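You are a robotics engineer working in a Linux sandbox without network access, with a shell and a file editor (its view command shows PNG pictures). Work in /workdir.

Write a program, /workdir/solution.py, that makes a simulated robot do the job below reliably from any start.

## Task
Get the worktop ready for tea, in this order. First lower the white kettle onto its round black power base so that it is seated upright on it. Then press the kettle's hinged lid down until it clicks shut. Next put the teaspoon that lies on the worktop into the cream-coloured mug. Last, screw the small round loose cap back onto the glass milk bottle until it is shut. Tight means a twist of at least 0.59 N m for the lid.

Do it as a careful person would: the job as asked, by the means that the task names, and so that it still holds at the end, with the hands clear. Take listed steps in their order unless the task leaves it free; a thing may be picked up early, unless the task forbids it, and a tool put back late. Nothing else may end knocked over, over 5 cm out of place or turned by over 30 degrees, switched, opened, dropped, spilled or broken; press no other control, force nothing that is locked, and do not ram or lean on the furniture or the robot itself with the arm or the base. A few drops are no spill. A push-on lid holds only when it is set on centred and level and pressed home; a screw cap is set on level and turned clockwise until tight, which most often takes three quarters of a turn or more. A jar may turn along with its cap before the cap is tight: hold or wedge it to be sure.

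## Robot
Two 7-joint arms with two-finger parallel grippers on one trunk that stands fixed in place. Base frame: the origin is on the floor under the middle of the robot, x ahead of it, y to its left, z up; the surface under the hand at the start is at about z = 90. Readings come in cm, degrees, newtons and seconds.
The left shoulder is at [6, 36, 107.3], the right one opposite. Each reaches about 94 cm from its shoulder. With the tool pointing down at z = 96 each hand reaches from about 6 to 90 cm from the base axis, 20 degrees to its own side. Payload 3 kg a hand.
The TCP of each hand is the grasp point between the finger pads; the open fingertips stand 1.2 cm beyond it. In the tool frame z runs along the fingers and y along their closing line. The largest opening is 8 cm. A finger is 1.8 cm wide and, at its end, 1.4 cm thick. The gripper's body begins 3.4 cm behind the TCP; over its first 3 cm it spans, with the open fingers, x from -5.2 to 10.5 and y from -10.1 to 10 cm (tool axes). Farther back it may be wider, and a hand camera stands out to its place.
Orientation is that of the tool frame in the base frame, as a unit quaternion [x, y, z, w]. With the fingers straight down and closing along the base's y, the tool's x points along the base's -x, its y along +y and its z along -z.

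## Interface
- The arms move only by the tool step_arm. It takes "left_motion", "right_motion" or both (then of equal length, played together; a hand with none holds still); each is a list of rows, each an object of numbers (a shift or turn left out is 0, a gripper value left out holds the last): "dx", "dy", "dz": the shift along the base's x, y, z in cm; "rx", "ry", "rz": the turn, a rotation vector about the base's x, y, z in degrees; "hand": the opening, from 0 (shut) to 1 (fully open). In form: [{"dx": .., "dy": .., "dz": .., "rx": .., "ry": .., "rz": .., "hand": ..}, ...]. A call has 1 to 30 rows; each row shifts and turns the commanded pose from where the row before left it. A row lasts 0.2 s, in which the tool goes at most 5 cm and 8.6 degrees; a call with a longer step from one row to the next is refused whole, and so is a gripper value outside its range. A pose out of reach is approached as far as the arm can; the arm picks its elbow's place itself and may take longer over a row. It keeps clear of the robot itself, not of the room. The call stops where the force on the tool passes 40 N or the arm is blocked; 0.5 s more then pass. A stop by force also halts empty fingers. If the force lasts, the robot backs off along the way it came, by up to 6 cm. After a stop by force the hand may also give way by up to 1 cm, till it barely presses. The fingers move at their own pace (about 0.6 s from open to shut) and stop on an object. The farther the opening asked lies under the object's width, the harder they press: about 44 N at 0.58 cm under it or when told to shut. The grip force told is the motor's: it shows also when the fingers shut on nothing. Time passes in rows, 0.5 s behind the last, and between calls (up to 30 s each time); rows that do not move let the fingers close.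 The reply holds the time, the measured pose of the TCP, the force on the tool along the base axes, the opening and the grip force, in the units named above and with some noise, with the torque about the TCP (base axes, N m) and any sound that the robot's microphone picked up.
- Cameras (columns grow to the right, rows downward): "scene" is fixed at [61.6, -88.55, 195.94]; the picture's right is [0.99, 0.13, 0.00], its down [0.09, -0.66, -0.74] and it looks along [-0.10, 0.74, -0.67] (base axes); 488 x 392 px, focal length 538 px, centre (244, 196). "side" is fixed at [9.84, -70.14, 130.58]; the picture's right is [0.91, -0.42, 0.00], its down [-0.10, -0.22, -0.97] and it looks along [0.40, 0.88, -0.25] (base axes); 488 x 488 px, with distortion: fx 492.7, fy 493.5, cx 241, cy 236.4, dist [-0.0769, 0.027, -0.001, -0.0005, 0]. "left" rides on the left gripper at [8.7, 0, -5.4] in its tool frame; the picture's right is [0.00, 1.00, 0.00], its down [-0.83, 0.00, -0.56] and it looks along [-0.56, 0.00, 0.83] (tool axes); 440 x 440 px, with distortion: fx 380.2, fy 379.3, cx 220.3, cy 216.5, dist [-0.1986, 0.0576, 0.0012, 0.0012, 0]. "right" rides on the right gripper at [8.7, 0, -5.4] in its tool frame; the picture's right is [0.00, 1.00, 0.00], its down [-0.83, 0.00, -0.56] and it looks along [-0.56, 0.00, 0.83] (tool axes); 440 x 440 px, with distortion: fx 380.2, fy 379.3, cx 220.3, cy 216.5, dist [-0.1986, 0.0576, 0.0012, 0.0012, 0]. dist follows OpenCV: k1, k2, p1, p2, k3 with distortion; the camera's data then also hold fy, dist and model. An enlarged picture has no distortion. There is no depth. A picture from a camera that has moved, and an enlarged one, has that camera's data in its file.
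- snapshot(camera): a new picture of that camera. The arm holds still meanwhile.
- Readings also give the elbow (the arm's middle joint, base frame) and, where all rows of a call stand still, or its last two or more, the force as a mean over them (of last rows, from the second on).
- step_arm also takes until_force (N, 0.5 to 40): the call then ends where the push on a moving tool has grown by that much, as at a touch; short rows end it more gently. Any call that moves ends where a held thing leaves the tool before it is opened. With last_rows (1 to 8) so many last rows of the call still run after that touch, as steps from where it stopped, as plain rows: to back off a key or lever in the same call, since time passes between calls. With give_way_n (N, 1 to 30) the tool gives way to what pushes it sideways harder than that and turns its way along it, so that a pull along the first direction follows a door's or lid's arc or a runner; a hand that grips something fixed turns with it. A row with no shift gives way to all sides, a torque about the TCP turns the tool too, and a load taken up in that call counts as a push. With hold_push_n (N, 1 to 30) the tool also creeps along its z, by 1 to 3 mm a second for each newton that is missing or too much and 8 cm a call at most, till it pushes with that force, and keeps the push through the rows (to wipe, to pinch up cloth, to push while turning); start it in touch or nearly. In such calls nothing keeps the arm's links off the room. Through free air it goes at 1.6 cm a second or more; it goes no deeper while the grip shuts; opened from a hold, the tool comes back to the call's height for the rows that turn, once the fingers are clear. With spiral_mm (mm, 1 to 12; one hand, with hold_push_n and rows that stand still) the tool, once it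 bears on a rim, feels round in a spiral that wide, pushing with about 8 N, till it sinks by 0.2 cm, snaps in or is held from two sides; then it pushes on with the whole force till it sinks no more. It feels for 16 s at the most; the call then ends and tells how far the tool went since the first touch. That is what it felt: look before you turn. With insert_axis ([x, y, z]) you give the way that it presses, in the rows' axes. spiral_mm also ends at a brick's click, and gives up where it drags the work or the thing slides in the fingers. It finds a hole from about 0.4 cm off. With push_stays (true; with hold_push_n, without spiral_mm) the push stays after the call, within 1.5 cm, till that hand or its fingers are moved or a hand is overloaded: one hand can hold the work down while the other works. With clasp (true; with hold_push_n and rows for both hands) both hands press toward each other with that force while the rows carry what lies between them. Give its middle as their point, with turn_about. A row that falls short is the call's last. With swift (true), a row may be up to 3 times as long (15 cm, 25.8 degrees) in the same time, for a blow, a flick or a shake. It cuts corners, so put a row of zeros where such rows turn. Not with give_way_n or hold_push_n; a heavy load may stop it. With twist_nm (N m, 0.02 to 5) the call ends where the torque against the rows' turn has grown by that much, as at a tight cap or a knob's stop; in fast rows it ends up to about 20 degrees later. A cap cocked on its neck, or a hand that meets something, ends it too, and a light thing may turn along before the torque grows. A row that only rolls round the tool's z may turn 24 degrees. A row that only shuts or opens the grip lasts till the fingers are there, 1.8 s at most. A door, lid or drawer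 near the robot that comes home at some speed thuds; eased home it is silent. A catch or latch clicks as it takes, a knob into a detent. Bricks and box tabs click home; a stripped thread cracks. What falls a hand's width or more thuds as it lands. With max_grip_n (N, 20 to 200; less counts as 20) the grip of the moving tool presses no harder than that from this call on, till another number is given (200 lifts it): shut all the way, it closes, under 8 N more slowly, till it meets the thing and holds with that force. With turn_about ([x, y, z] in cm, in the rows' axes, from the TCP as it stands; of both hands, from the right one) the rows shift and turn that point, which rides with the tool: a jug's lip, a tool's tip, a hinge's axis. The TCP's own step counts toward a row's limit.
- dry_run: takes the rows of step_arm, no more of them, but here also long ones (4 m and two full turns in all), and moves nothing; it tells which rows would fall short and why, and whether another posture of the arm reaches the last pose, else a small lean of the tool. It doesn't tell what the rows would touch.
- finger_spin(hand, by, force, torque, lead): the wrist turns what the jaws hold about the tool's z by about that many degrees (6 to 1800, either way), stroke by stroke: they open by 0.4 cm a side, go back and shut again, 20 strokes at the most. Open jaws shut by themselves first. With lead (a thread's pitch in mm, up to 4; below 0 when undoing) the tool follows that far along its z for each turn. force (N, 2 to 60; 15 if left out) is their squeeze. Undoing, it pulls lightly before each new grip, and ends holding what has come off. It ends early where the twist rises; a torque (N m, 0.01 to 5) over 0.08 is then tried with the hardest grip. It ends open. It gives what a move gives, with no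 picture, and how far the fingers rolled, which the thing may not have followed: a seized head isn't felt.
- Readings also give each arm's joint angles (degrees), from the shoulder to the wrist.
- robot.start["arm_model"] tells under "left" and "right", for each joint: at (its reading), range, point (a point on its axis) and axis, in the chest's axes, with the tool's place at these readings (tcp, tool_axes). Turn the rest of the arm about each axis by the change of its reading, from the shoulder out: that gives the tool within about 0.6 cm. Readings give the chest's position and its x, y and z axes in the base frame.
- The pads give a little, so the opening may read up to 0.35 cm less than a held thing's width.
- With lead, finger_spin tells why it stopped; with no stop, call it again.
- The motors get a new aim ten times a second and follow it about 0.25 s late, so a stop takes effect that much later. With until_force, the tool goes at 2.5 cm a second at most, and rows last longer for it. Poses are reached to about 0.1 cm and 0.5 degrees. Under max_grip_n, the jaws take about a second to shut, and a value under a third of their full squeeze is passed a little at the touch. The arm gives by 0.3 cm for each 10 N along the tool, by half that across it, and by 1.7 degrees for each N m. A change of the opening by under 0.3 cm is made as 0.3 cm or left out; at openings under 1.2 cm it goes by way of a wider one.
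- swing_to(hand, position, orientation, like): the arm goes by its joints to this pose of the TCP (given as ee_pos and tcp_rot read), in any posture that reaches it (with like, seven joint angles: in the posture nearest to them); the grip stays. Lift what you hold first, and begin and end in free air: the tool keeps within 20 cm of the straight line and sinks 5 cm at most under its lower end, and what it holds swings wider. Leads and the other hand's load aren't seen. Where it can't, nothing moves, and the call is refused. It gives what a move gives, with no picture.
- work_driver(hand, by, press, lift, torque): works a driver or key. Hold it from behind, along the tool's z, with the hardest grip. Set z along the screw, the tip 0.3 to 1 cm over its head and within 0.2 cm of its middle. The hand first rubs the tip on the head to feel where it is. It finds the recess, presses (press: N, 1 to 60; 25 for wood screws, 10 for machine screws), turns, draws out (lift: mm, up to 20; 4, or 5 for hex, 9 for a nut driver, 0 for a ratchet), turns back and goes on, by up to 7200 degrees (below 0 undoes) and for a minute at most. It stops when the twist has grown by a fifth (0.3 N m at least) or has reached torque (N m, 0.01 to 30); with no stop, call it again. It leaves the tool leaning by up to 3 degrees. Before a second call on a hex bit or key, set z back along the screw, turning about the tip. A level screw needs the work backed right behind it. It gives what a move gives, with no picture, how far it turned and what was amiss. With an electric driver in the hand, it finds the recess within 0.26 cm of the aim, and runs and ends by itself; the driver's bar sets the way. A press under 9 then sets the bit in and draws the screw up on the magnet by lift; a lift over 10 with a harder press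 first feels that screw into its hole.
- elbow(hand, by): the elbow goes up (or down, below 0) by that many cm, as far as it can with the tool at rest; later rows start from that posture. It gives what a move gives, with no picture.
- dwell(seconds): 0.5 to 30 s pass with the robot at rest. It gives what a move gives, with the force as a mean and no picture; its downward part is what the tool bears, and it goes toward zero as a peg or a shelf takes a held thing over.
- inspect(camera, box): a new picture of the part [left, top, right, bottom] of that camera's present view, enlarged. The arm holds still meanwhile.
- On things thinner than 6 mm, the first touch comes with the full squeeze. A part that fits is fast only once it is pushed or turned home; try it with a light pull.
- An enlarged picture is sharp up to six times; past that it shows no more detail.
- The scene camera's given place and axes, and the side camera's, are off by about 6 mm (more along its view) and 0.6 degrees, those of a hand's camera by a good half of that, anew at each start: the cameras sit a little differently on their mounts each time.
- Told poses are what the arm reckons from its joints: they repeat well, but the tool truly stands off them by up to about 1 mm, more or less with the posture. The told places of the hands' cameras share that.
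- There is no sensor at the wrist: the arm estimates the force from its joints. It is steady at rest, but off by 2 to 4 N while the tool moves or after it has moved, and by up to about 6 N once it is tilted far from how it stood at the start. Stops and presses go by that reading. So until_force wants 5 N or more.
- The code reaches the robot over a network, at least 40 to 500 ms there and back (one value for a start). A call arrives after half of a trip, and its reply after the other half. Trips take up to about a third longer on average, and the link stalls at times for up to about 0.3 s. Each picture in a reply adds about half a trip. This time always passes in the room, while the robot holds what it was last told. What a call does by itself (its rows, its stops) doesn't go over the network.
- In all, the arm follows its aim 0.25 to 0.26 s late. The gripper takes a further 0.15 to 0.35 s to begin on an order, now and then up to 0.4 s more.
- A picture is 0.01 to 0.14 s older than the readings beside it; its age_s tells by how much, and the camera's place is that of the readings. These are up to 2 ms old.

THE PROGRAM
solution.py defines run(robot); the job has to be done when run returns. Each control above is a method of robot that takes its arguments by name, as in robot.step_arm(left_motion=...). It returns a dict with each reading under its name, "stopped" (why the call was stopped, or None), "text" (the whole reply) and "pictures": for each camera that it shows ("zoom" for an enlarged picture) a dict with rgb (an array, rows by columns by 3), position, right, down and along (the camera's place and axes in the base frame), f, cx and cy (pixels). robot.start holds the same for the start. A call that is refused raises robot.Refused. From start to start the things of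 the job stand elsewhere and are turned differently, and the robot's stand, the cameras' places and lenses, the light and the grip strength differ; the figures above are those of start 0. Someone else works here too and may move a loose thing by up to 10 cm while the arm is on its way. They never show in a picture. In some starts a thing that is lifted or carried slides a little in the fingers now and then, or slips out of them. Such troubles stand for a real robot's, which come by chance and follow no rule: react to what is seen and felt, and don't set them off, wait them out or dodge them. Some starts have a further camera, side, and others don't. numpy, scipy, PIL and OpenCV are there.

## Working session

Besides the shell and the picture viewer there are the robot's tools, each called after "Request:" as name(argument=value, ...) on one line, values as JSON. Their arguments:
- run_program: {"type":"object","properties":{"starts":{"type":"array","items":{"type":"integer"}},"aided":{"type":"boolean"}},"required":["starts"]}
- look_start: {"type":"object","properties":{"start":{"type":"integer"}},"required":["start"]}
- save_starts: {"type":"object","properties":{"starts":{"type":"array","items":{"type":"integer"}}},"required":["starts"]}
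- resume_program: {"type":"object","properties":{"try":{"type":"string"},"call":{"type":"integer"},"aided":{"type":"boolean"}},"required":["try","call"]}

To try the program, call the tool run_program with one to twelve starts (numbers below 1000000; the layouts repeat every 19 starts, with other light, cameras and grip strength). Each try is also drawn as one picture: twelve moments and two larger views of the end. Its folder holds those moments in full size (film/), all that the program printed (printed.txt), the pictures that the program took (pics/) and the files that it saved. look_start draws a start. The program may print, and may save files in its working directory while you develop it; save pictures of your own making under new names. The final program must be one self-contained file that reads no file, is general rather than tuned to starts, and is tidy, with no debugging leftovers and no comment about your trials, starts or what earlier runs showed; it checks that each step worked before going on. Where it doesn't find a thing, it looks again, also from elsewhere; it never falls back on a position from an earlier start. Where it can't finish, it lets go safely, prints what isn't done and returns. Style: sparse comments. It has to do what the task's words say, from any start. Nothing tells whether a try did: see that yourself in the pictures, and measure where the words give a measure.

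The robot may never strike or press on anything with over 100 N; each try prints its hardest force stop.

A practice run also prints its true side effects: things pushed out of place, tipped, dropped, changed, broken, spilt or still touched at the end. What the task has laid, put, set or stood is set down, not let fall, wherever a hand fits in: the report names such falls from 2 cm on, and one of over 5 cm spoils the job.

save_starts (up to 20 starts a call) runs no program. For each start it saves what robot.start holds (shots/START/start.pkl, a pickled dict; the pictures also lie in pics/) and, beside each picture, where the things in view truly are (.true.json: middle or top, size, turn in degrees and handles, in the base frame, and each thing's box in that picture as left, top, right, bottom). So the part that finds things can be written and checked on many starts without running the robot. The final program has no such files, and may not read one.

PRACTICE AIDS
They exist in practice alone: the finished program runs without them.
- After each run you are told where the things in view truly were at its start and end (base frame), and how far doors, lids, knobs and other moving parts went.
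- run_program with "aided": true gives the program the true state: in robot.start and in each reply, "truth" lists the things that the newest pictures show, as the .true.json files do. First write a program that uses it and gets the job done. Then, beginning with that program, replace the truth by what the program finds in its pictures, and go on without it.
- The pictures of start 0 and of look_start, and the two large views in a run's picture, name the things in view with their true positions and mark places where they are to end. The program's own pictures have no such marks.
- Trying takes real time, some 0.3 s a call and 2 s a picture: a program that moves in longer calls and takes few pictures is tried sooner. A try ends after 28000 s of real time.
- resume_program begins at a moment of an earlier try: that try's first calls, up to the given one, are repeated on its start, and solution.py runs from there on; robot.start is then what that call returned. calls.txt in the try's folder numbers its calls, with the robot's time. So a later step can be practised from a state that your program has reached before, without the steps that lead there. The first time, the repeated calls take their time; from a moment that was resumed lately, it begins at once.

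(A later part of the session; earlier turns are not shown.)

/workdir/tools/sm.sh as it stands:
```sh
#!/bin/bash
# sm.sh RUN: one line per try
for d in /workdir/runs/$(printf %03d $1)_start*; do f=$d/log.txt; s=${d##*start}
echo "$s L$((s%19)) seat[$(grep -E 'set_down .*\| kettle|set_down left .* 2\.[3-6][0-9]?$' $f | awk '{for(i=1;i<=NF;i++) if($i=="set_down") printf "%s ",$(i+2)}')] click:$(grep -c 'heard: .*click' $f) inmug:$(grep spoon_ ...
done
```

Request:
run_program(starts=[2032,2033,2034,2035,2036,2037,2038,2039,2040,2041,2042,2043])

```text
start 2032: the program ran to its end; ended at 497 s after 272 calls; force stops 0; side effects: none; picture: runs/056_start2032/film.png
truly, at the start (base frame, cm): kettle middle [49.7, 35.3, 99.8], turned -90.0 degrees; kettle base top [95.4, 52.1, 91.7], turned 37.0 degrees; kettle lid middle [49.8, 33.2, 115.6], turned to 81.8 degrees (shut 0.0, open 82.0); teaspoon middle [72.3, 2.1, 90.7], turned 45.0 degrees; mug middle [64.9, 36.1, 94.7], turned 97.0 degrees; glass milk bottle middle [45.1, 8.0, 99.4], turned 86.0 degrees; kettle switch middle [40.1, 32.9, 92.2], turned to 0.0 degrees (shut 0.0, open 14.0)
truly, at the end (base frame, cm): kettle middle [95.5, 48.3, 102.0], turned -79.0 degrees; kettle base top [96.3, 51.3, 91.7], turned 35.0 degrees; kettle lid middle [94.2, 50.3, 112.1], turned to -0.0 degrees (shut 0.0, open 82.0); teaspoon middle [63.1, 33.1, 96.9], turned 44.0 degrees; mug middle [64.6, 35.9, 94.7], turned 94.0 degrees; glass milk bottle middle [45.1, 8.0, 99.4], turned 86.0 degrees; lid middle [45.1, 8.0, 108.6], turned 21.0 degrees
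truly, parts that move: kettle lid turns from 0 (shut) to 82 (open) degrees: 81.8 at the start, -0 to 81.9 on the way, -0 at the end; kettle switch turns from 0 (shut) to 14 (open) degrees: 0 at the start, 0 to 0 on the way, -0 at the end; dial turns from 0 (shut) to 355 (open) degrees: 0 at the start, 0 to 0 on the way, 0 at the end; kitchen scale tare button slides from 0 (shut) to 2 (open) mm: -0 at the start, -0 to -0 on the way, -0 at the end; top drawer slides from 0 (shut) to 475 (open) mm: 0 at the start, 0 to 0 on the way, 0 at the end; second drawer slides from 0 (shut) to 475 (open) mm: 0 at the start, 0 to 0 on the way, 0 at the end
Not done: get the cord out from under the kettle

start 2033: the program ran to its end; ended at 660 s after 326 calls; force stops 0; side effects: none; picture: runs/056_start2033/film.png
truly, at the start (base frame, cm): kettle middle [48.3, 34.6, 99.8], turned 114.0 degrees; kettle base top [85.2, 36.8, 91.7], turned 149.0 degrees; kettle lid middle [47.4, 36.5, 115.6], turned to 81.8 degrees (shut 0.0, open 82.0); teaspoon middle [44.7, -17.2, 90.7], turned -94.0 degrees; mug middle [41.9, 8.4, 94.7], turned -83.0 degrees; glass milk bottle middle [71.6, 1.5, 99.4], turned 88.0 degrees; crockery cupboard light button middle [83.4, -3.0, 140.6], slid to -0.0 (shut 0.0, open 0.2); lid middle [55.0, -17.0, 90.6], turned -90.0 degrees; kettle switch middle [56.2, 40.6, 92.2], turned to 0.0 degrees (shut 0.0, open 14.0)
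truly, at the end (base frame, cm): kettle middle [85.6, 33.8, 101.4], turned -81.0 degrees; kettle base top [85.2, 36.8, 91.7], turned 149.0 degrees; kettle lid middle [85.3, 36.6, 111.5], turned to -0.0 degrees (shut 0.0, open 82.0); teaspoon middle [40.2, 11.8, 97.1], turned -49.0 degrees; mug middle [41.9, 8.4, 94.7], turned -82.0 degrees; glass milk bottle middle [71.8, 1.3, 99.4], turned 86.0 degrees
truly, parts that move: kettle lid turns from 0 (shut) to 82 (open) degrees: 81.8 at the start, -0 to 82 on the way, -0 at the end; crockery cupboard light button slides from 0 (shut) to 2 (open) mm: -0 at the start, -0 to -0 on the way, -0 at the end; kettle switch turns from 0 (shut) to 14 (open) degrees: 0 at the start, 0 to 0 on the way, 0 at the end; dial turns from 0 (shut) to 355 (open) degrees: 0 at the start, 0 to 0 on the way, 0 at the end; kitchen scale tare button slides from 0 (shut) to 2 (open) mm: -0 at the start, -0 to -0 on the way, -0 at the end; left crockery cupboard door turns from 0 (shut) to 108 (open) degrees: 0 at the start, 0 to 0 on the way, 0 at the end; top drawer slides from 0 (shut) to 475 (open) mm: 0 at the start, 0 to 0 on the way, 0 at the end; second drawer slides from 0 (shut) to 475 (open) mm: 0 at the start, 0 to 0 on the way, 0 at the end
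All done.

start 2034: the program ran to its end; ended at 761 s after 353 calls; force stops 0; side effects: none; picture: runs/056_start2034/film.png
truly, at the start (base frame, cm): kettle middle [52.7, 31.8, 99.8], turned 100.0 degrees; kettle base top [97.9, 49.1, 91.7], turned -25.0 degrees; kettle lid middle [52.3, 33.9, 115.6], turned to 81.8 degrees (shut 0.0, open 82.0); teaspoon middle [47.6, -24.5, 90.7], turned 154.0 degrees; mug middle [62.2, 1.0, 94.7], turned -101.0 degrees; glass milk bottle middle [75.0, -2.8, 99.4], turned -171.0 degrees; kettle switch middle [61.8, 35.9, 92.2], turned to 0.0 degrees (shut 0.0, open 14.0)
truly, at the end (base frame, cm): kettle middle [98.0, 45.9, 101.4], turned -96.0 degrees; kettle base top [97.9, 49.1, 91.7], turned -25.0 degrees; kettle lid middle [98.4, 48.7, 111.5], turned to -0.0 degrees (shut 0.0, open 82.0); teaspoon middle [64.5, 3.2, 97.0], turned -165.0 degrees; mug middle [62.2, 1.0, 94.7], turned -101.0 degrees; glass milk bottle middle [75.3, -3.7, 99.4], turned -171.0 degrees
truly, parts that move: kettle lid turns from 0 (shut) to 82 (open) degrees: 81.8 at the start, -0 to 82 on the way, -0 at the end; kettle switch turns from 0 (shut) to 14 (open) degrees: 0 at the start, 0 to 0 on the way, 0 at the end; dial turns from 0 (shut) to 355 (open) degrees: 0 at the start, 0 to 0 on the way, 0 at the end; kitchen scale tare button slides from 0 (shut) to 2 (open) mm: -0 at the start, -0 to -0 on the way, -0 at the end; top drawer slides from 0 (shut) to 475 (open) mm: 0 at the start, 0 to 0 on the way, 0 at the end; second drawer slides from 0 (shut) to 475 (open) mm: 0 at the start, 0 to 0 on the way, 0 at the end; third drawer slides from 0 (shut) to 475 (open) mm: 0 at the start, 0 to 0 on the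 way, 0 at the end
All done.

start 2035: the program ran to its end; ended at 620 s after 341 calls; force stops 0; side effects: none; picture: runs/056_start2035/film.png
truly, at the start (base frame, cm): kettle middle [42.5, 32.9, 99.8], turned 3.0 degrees; kettle base top [92.0, 57.0, 91.7], turned -136.0 degrees; kettle lid middle [44.7, 33.1, 115.6], turned to 81.8 degrees (shut 0.0, open 82.0); teaspoon middle [42.9, 2.0, 90.7], turned -35.0 degrees; mug middle [37.7, 16.4, 94.7], turned -118.0 degrees; glass milk bottle middle [65.6, 6.2, 99.4], turned 92.0 degrees
truly, at the end (base frame, cm): kettle middle [91.7, 53.7, 101.4], turned -94.0 degrees; kettle base top [92.0, 57.0, 91.7], turned -136.0 degrees; kettle lid middle [92.0, 56.5, 111.5], turned to -0.0 degrees (shut 0.0, open 82.0); teaspoon middle [36.9, 19.9, 96.9], turned -43.0 degrees; mug middle [37.3, 17.0, 94.7], turned -120.0 degrees; glass milk bottle middle [65.2, 5.9, 99.4], turned 92.0 degrees; lid middle [65.2, 5.9, 108.6], turned 100.0 degrees
truly, parts that move: kettle lid turns from 0 (shut) to 82 (open) degrees: 81.8 at the start, -0 to 82 on the way, -0 at the end; kettle switch turns from 0 (shut) to 14 (open) degrees: 0 at the start, 0 to 0 on the way, 0 at the end; kitchen scale tare button slides from 0 (shut) to 2 (open) mm: -0 at the start, -0 to -0 on the way, -0 at the end; dial turns from 0 (shut) to 355 (open) degrees: 0 at the start, 0 to 0 on the way, 0 at the end; top drawer slides from 0 (shut) to 475 (open) mm: 0 at the start, 0 to 0 on the way, 0 at the end; left crockery cupboard door turns from 0 (shut) to 108 (open) degrees: 0 at the start, 0 to 0 on the way, 0 at the end
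All done.

start 2036: the program ran to its end; ended at 616 s after 337 calls; force stops 0; side effects: none; picture: runs/056_start2036/film.png
truly, at the start (base frame, cm): kettle middle [51.8, 33.4, 99.8], turned 82.0 degrees; kettle base top [90.4, 42.6, 91.7], turned 175.0 degrees; kettle lid middle [52.0, 35.6, 115.6], turned to 81.8 degrees (shut 0.0, open 82.0); teaspoon middle [42.0, 3.8, 90.7], turned -53.0 degrees; mug middle [56.0, 10.2, 94.7], turned -90.0 degrees; glass milk bottle middle [73.2, -1.2, 99.4], turned -54.0 degrees
truly, at the end (base frame, cm): kettle middle [89.8, 39.4, 101.4], turned -96.0 degrees; kettle base top [90.4, 42.6, 91.7], turned 175.0 degrees; kettle lid middle [90.1, 42.1, 111.5], turned to -0.0 degrees (shut 0.0, open 82.0); teaspoon middle [55.0, 14.0, 97.1], turned -68.0 degrees; mug middle [56.0, 10.2, 94.7], turned -90.0 degrees; glass milk bottle middle [72.8, 0.0, 99.4], turned -54.0 degrees
truly, parts that move: kettle lid turns from 0 (shut) to 82 (open) degrees: 81.8 at the start, -0 to 82 on the way, -0 at the end; kettle switch turns from 0 (shut) to 14 (open) degrees: 0 at the start, 0 to 0 on the way, 0 at the end; dial turns from 0 (shut) to 355 (open) degrees: 0 at the start, 0 to 0 on the way, 0 at the end; crockery cupboard light button slides from 0 (shut) to 2 (open) mm: -0 at the start, -0 to -0 on the way, -0 at the end; kitchen scale tare button slides from 0 (shut) to 2 (open) mm: -0 at the start, -0 to -0 on the way, -0 at the end; top drawer slides from 0 (shut) to 475 (open) mm: 0 at the start, 0 to 0 on the way, 0 at the end
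All done.

start 2037: the program ran to its end; ended at 819 s after 422 calls; force stops 0; side effects: none; picture: runs/056_start2037/film.png
truly, at the start (base frame, cm): kettle middle [43.1, 32.4, 99.8], turned 38.0 degrees; kettle base top [89.4, 36.2, 91.7], turned -23.0 degrees; kettle lid middle [44.7, 33.8, 115.6], turned to 81.8 degrees (shut 0.0, open 82.0); teaspoon middle [39.8, -8.1, 90.7], turned -150.0 degrees; mug middle [48.3, 7.7, 94.7], turned 50.0 degrees; glass milk bottle middle [61.2, -4.5, 99.4], turned -58.0 degrees
truly, at the end (base frame, cm): kettle middle [88.9, 33.0, 101.4], turned -100.0 degrees; kettle base top [89.4, 36.2, 91.7], turned -23.0 degrees; kettle lid middle [89.4, 35.7, 111.5], turned to -0.0 degrees (shut 0.0, open 82.0); teaspoon middle [47.4, 8.1, 96.9], turned -99.0 degrees; mug middle [48.3, 7.7, 94.7], turned 50.0 degrees; glass milk bottle middle [61.2, -4.3, 99.4], turned -61.0 degrees
truly, parts that move: kettle lid turns from 0 (shut) to 82 (open) degrees: 81.8 at the start, -0 to 82 on the way, -0 at the end; kettle switch turns from 0 (shut) to 14 (open) degrees: 0 at the start, 0 to 0 on the way, 0 at the end; dial turns from 0 (shut) to 355 (open) degrees: 0 at the start, 0 to 0 on the way, 0 at the end; kitchen scale tare button slides from 0 (shut) to 2 (open) mm: -0 at the start, -0 to -0 on the way, -0 at the end; top drawer slides from 0 (shut) to 475 (open) mm: 0 at the start, 0 to 0 on the way, 0 at the end; left crockery cupboard door turns from 0 (shut) to 108 (open) degrees: 0 at the start, 0 to 0 on the way, 0 at the end
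cap_bottle: the bottle slid in the fingers
return_bottle: the bottle slid in the fingers
All done.

start 2038: the program ran to its end; ended at 673 s after 376 calls; force stops 0; side effects: none; picture: runs/056_start2038/film.png
truly, at the start (base frame, cm): kettle middle [13.4, 77.2, 99.8], turned 130.0 degrees; kettle base top [57.1, 98.2, 91.7], turned 28.0 degrees; kettle lid middle [12.0, 78.9, 115.6], turned to 81.8 degrees (shut 0.0, open 82.0); teaspoon middle [56.7, 21.1, 90.7], turned 107.0 degrees; mug middle [41.2, 43.1, 94.7], turned 157.0 degrees; glass milk bottle middle [60.6, 58.9, 99.4], turned 63.0 degrees
truly, at the end (base frame, cm): kettle middle [58.4, 95.4, 101.4], turned -57.0 degrees; kettle base top [57.1, 98.2, 91.7], turned 28.0 degrees; kettle lid middle [56.9, 97.7, 111.5], turned to -0.0 degrees (shut 0.0, open 82.0); teaspoon middle [42.7, 40.5, 97.0], turned 93.0 degrees; mug middle [41.2, 43.1, 94.7], turned 157.0 degrees; glass milk bottle middle [60.6, 58.9, 99.4], turned 63.0 degrees
truly, parts that move: kettle lid turns from 0 (shut) to 82 (open) degrees: 81.8 at the start, -0 to 81.9 on the way, -0 at the end; dial turns from 0 (shut) to 355 (open) degrees: 0 at the start, 0 to 0 on the way, 0 at the end; kettle switch turns from 0 (shut) to 14 (open) degrees: 0 at the start, 0 to 0 on the way, 0 at the end; kitchen scale tare button slides from 0 (shut) to 2 (open) mm: -0 at the start, -0 to -0 on the way, -0 at the end; left crockery cupboard door turns from 0 (shut) to 108 (open) degrees: 0 at the start, 0 to 0 on the way, 0 at the end; top drawer slides from 0 (shut) to 475 (open) mm: 0 at the start, 0 to 0 on the way, 0 at the end; second drawer slides from 0 (shut) to 475 (open) mm: 0 at the start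, 0 to 0 on the way, 0 at the end; dishwasher program dial turns from 0 (shut) to 240 (open) degrees: 0 at the start, 0 to 0 on the way, 0 at the end
seat_kettle: the base is not to be found
All done.

start 2039: the program ran to its end; ended at 648 s after 349 calls; force stops 0; side effects: none; picture: runs/056_start2039/film.png
truly, at the start (base frame, cm): kettle middle [48.7, 37.0, 99.8], turned -27.0 degrees; kettle base top [94.9, 40.0, 91.7], turned -73.0 degrees; kettle lid middle [50.7, 36.1, 115.6], turned to 81.8 degrees (shut 0.0, open 82.0); teaspoon middle [43.7, -10.0, 90.7], turned -157.0 degrees; mug middle [55.7, 9.0, 94.7], turned -5.0 degrees; glass milk bottle middle [68.3, -1.9, 99.4], turned -151.0 degrees; dial middle [69.0, 48.0, 94.8], turned to 0.0 degrees (shut 0.0, open 355.0)
truly, at the end (base frame, cm): kettle middle [95.5, 37.0, 101.4], turned -79.0 degrees; kettle base top [94.9, 40.0, 91.7], turned -73.0 degrees; kettle lid middle [95.1, 39.8, 111.5], turned to -0.0 degrees (shut 0.0, open 82.0); teaspoon middle [53.5, 11.1, 96.9], turned -84.0 degrees; mug middle [55.6, 9.1, 94.7], turned -4.0 degrees; glass milk bottle middle [68.1, -1.8, 99.4], turned -150.0 degrees
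truly, parts that move: kettle lid turns from 0 (shut) to 82 (open) degrees: 81.8 at the start, -0 to 82 on the way, -0 at the end; dial turns from 0 (shut) to 355 (open) degrees: 0 at the start, 0 to 0 on the way, 0 at the end; kettle switch turns from 0 (shut) to 14 (open) degrees: 0 at the start, 0 to 0 on the way, 0 at the end; kitchen scale tare button slides from 0 (shut) to 2 (open) mm: -0 at the start, -0 to -0 on the way, -0 at the end; left crockery cupboard door turns from 0 (shut) to 108 (open) degrees: 0 at the start, 0 to 0 on the way, 0 at the end; top drawer slides from 0 (shut) to 475 (open) mm: 0 at the start, 0 to 0 on the way, 0 at the end
All done.

start 2040: the program ran to its end; ended at 704 s after 327 calls; force stops 0; side effects: none; picture: runs/056_start2040/film.png
truly, at the start (base frame, cm): kettle middle [50.7, 22.4, 99.8], turned -176.0 degrees; kettle base top [98.9, 45.3, 91.7], turned -55.0 degrees; kettle lid middle [48.5, 22.1, 115.6], turned to 81.8 degrees (shut 0.0, open 82.0); teaspoon middle [61.8, -24.2, 90.7], turned -166.0 degrees; mug middle [49.9, -2.9, 94.7], turned -38.0 degrees; glass milk bottle middle [74.6, -8.1, 99.4], turned 72.0 degrees; crockery cupboard light button middle [88.4, -3.0, 140.6], slid to -0.0 (shut 0.0, open 0.2); lid middle [60.0, -17.0, 90.6], turned -90.0 degrees; kettle switch middle [47.5, 31.8, 92.2], turned to 0.0 degrees (shut 0.0, open 14.0)
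truly, at the end (base frame, cm): kettle middle [96.3, 44.8, 101.4], turned -172.0 degrees; kettle base top [98.9, 45.3, 91.7], turned -55.0 degrees; kettle lid middle [99.1, 45.1, 111.5], turned to -0.0 degrees (shut 0.0, open 82.0); teaspoon middle [50.3, -1.4, 96.9], turned -170.0 degrees; mug middle [49.9, -2.9, 94.7], turned -38.0 degrees; glass milk bottle middle [74.6, -8.1, 99.4], turned 73.0 degrees
truly, parts that move: kettle lid turns from 0 (shut) to 82 (open) degrees: 81.8 at the start, -0 to 81.9 on the way, -0 at the end; crockery cupboard light button slides from 0 (shut) to 2 (open) mm: -0 at the start, -0 to -0 on the way, -0 at the end; kettle switch turns from 0 (shut) to 14 (open) degrees: 0 at the start, 0 to 0 on the way, 0 at the end; dial turns from 0 (shut) to 355 (open) degrees: 0 at the start, 0 to 0 on the way, 0 at the end; kitchen scale tare button slides from 0 (shut) to 2 (open) mm: -0 at the start, -0 to -0 on the way, -0 at the end; top drawer slides from 0 (shut) to 475 (open) mm: 0 at the start, 0 to 0 on the way, 0 at the end; second drawer slides from 0 (shut) to 475 (open) mm: 0 at the start, 0 to 0 on the way, 0 at the end; left crockery cupboard door turns from 0 (shut) to 108 (open) degrees: 0 at the start, 0 to 0 on the way, 0 at the end
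put_spoon: the spoon's bowl still shows, so it is not in the mug
All done.

start 2041: the program ran to its end; ended at 614 s after 337 calls; force stops 0; side effects: none; picture: runs/056_start2041/film.png
truly, at the start (base frame, cm): kettle middle [46.3, 38.0, 99.8], turned 117.0 degrees; kettle base top [96.7, 46.1, 92.0], turned -110.0 degrees; kettle lid middle [45.3, 39.9, 115.6], turned to 81.8 degrees (shut 0.0, open 82.0); teaspoon middle [49.3, -23.0, 90.7], turned -1.0 degrees; mug middle [42.9, 8.8, 94.7], turned 23.0 degrees; glass milk bottle middle [72.5, -3.9, 99.4], turned -94.0 degrees
truly, at the end (base frame, cm): kettle middle [95.6, 43.3, 101.7], turned -99.0 degrees; kettle base top [96.7, 46.0, 92.0], turned -110.0 degrees; kettle lid middle [95.7, 46.0, 111.8], turned to -0.0 degrees (shut 0.0, open 82.0); teaspoon middle [40.1, 6.7, 96.9], turned 59.0 degrees; mug middle [42.9, 8.8, 94.7], turned 23.0 degrees; glass milk bottle middle [71.4, -2.6, 99.4], turned -94.0 degrees
truly, parts that move: kettle lid turns from 0 (shut) to 82 (open) degrees: 81.8 at the start, -0 to 81.9 on the way, -0 at the end; kettle switch turns from 0 (shut) to 14 (open) degrees: 0 at the start, 0 to 0 on the way, 0 at the end; dial turns from 0 (shut) to 355 (open) degrees: 0 at the start, 0 to 0 on the way, 0 at the end; kitchen scale tare button slides from 0 (shut) to 2 (open) mm: -0 at the start, -0 to -0 on the way, -0 at the end; top drawer slides from 0 (shut) to 475 (open) mm: 0 at the start, 0 to 0 on the way, 0 at the end; dishwasher power button slides from 0 (shut) to 2 (open) mm: -0 at the start, -0 to -0 on the way, -0 at the end; second drawer slides from 0 (shut) to 475 (open) mm: 0 at the start, 0 to 0 on the way, 0 at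 the end; third drawer slides from 0 (shut) to 475 (open) mm: 0 at the start, 0 to 0 on the way, 0 at the end
All done.

start 2042: the program ran to its end; ended at 775 s after 365 calls; force stops 0; side effects: none; picture: runs/056_start2042/film.png
truly, at the start (base frame, cm): kettle middle [45.2, 48.3, 99.8], turned -91.0 degrees; kettle base top [98.3, 44.5, 91.7], turned -139.0 degrees; kettle lid middle [45.2, 46.1, 115.6], turned to 81.8 degrees (shut 0.0, open 82.0); teaspoon middle [43.4, 5.7, 90.7], turned -68.0 degrees; mug middle [55.7, 10.2, 94.7], turned 50.0 degrees; glass milk bottle middle [67.4, -1.3, 99.4], turned -1.0 degrees; dial middle [69.0, 53.0, 94.8], turned to 0.0 degrees (shut 0.0, open 355.0); kettle switch middle [35.5, 46.1, 92.2], turned to 0.0 degrees (shut 0.0, open 14.0)
truly, at the end (base frame, cm): kettle middle [95.2, 44.9, 101.4], turned 172.0 degrees; kettle base top [98.3, 44.5, 91.7], turned -139.0 degrees; kettle lid middle [98.0, 44.5, 111.5], turned to -0.0 degrees (shut 0.0, open 82.0); teaspoon middle [54.0, 10.6, 97.0], turned -77.0 degrees; mug middle [55.7, 10.2, 94.7], turned 50.0 degrees; glass milk bottle middle [68.0, -1.8, 99.4], turned -2.0 degrees
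truly, parts that move: kettle lid turns from 0 (shut) to 82 (open) degrees: 81.8 at the start, -0 to 82 on the way, -0 at the end; dial turns from 0 (shut) to 355 (open) degrees: 0 at the start, 0 to 0 on the way, 0 at the end; kettle switch turns from 0 (shut) to 14 (open) degrees: 0 at the start, 0 to 0 on the way, 0 at the end; kitchen scale tare button slides from 0 (shut) to 2 (open) mm: -0 at the start, -0 to -0 on the way, -0 at the end; top drawer slides from 0 (shut) to 475 (open) mm: 0 at the start, 0 to 0 on the way, 0 at the end; pan cupboard door turns from 0 (shut) to 108 (open) degrees: 0 at the start, 0 to 0 on the way, 0 at the end; second drawer slides from 0 (shut) to 475 (open) mm: 0 at the start, 0 to 0 on the way, 0 at the end; third drawer slides from 0 (shut) to 475 (open) mm: 0 at the start, 0 to 0 on the way, 0 at the end
put_spoon: the spoon does not sit well in the fingers
All done.

start 2043: the program ran to its end; ended at 762 s after 431 calls; force stops 0; side effects: none; picture: runs/056_start2043/film.png
truly, at the start (base frame, cm): kettle middle [48.3, 42.0, 99.8], turned -165.0 degrees; kettle base top [98.4, 29.0, 92.1], turned -109.0 degrees; kettle lid middle [46.2, 41.3, 115.6], turned to 81.8 degrees (shut 0.0, open 82.0); teaspoon middle [41.2, -16.8, 90.7], turned 80.0 degrees; mug middle [54.9, 6.9, 94.7], turned -16.0 degrees; glass milk bottle middle [53.4, -7.8, 99.4], turned -179.0 degrees; dial middle [69.0, 48.0, 94.8], turned to 0.0 degrees (shut 0.0, open 355.0); kettle switch middle [43.4, 50.6, 92.2], turned to 0.0 degrees (shut 0.0, open 14.0); kitchen timer middle [69.0, 48.0, 91.7], turned -75.0 degrees
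truly, at the end (base frame, cm): kettle middle [96.0, 30.3, 101.6], turned 155.0 degrees; kettle base top [98.7, 28.9, 92.0], turned -109.0 degrees; kettle lid middle [98.0, 29.3, 111.8], turned to -0.0 degrees (shut 0.0, open 82.0); teaspoon middle [52.1, 5.8, 97.0], turned 57.0 degrees; mug middle [54.9, 6.9, 94.7], turned -16.0 degrees; glass milk bottle middle [53.3, -7.7, 99.4], turned 180.0 degrees
truly, parts that move: kettle lid turns from 0 (shut) to 82 (open) degrees: 81.8 at the start, -0 to 81.9 on the way, -0 at the end; dial turns from 0 (shut) to 355 (open) degrees: 0 at the start, 0 to 0 on the way, 0 at the end; kettle switch turns from 0 (shut) to 14 (open) degrees: 0 at the start, 0 to 0 on the way, 0 at the end; kitchen scale tare button slides from 0 (shut) to 2 (open) mm: -0 at the start, -0 to -0 on the way, -0 at the end; left crockery cupboard door turns from 0 (shut) to 108 (open) degrees: 0 at the start, 0 to 0 on the way, 0 at the end; top drawer slides from 0 (shut) to 475 (open) mm: 0 at the start, 0 to 0 on the way, 0 at the end; second drawer slides from 0 (shut) to 475 (open) mm: 0 at the start, 0 to 0 on the way, 0 at the end; third drawer slides from 0 (shut) to 475 (open) mm: 0 at the start, 0 to 0 on the way, 0 at the end
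cap_bottle: the bottle slid in the fingers
cap_bottle: the bottle slid in the fingers
return_bottle: the bottle slid in the fingers
All done.
```

```bash
cd /workdir && cat tools/build.sh && ls && wc -l src/*.py && tools/sm.sh 56
```

```text
#!/bin/bash
# build.sh final | dev | truth
cd /workdir; cat src/*.py > solution.py
if [ "$1" != final ]; then cat tools/devtail.py >> solution.py; echo "OVERRIDE = $([ "$1" = truth ] && echo True || echo False)" >> solution.py; fi
[ -n "$2" ] && cat $2 >> solution.py
python3 -c "import ast;ast.parse(open('solution.py').read())" && wc -l solution.py
exp
extra
old
pics
runs
shots
solution.py
src
start0
tools
viz
   167 src/a_head.py
   276 src/b_arm.py
   104 src/c_rig.py
   131 src/d_picture.py
   162 src/e_things.py
   224 src/f_find.py
   148 src/g_kitchen.py
   262 src/h_carry.py
   506 src/i_job.py
  1980 total
2032 L18 seat[0.45 ] click:1 inmug:0.27 0.35  screwed:0.74  n41  XXX:0 cpu 62 rss 279 
2033 L0 seat[-0.27 ] click:1 inmug:0.59  screwed:0.82  n25  XXX:0 cpu 118 rss 340 
2034 L1 seat[-0.12 ] click:1 inmug:0.57  screwed:0.95  n18  XXX:0 cpu 118 rss 346 
2035 L2 seat[-0.07 ] click:1 inmug:0.44  screwed:0.88  n20  XXX:0 cpu 121 rss 343 
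2036 L3 seat[-0.20 ] click:1 inmug:0.59  screwed:0.92  n19  XXX:0 cpu 118 rss 347 
2037 L4 seat[-0.18 ] click:1 inmug:0.70  screwed:0.79  n33  XXX:0 cpu 142 rss 341 | the bottle slid in the fingers | the bottle slid in the fingers 
2038 L5 seat[0.48 -0.23 ] click:1 inmug:0.55  screwed:0.85  n20  XXX:0 cpu 126 rss 348 | the base is not to be found 
2039 L6 seat[-0.19 ] click:1 inmug:0.83  screwed:0.92  n21  XXX:0 cpu 123 rss 338 
2040 L7 seat[-0.21 ] click:1 inmug:0.78  screwed:0.91  n20  XXX:0 cpu 103 rss 284 | the spoon's bowl still shows, so it is not in the mug 
2041 L8 seat[0.07 ] click:1 inmug:0.59  screwed:0.84  n18  XXX:0 cpu 117 rss 341 
2042 L9 seat[-0.16 ] click:1 inmug:0.69  screwed:0.96  n20  XXX:0 cpu 111 rss 343 | the spoon does not sit well in the fingers 
2043 L10 seat[0.04 ] click:1 inmug:0.45  screwed:0.74  n17  XXX:0 cpu 165 rss 346 | the bottle slid in the fingers | the bottle slid in the fingers | the bottle slid in the fingers 
```

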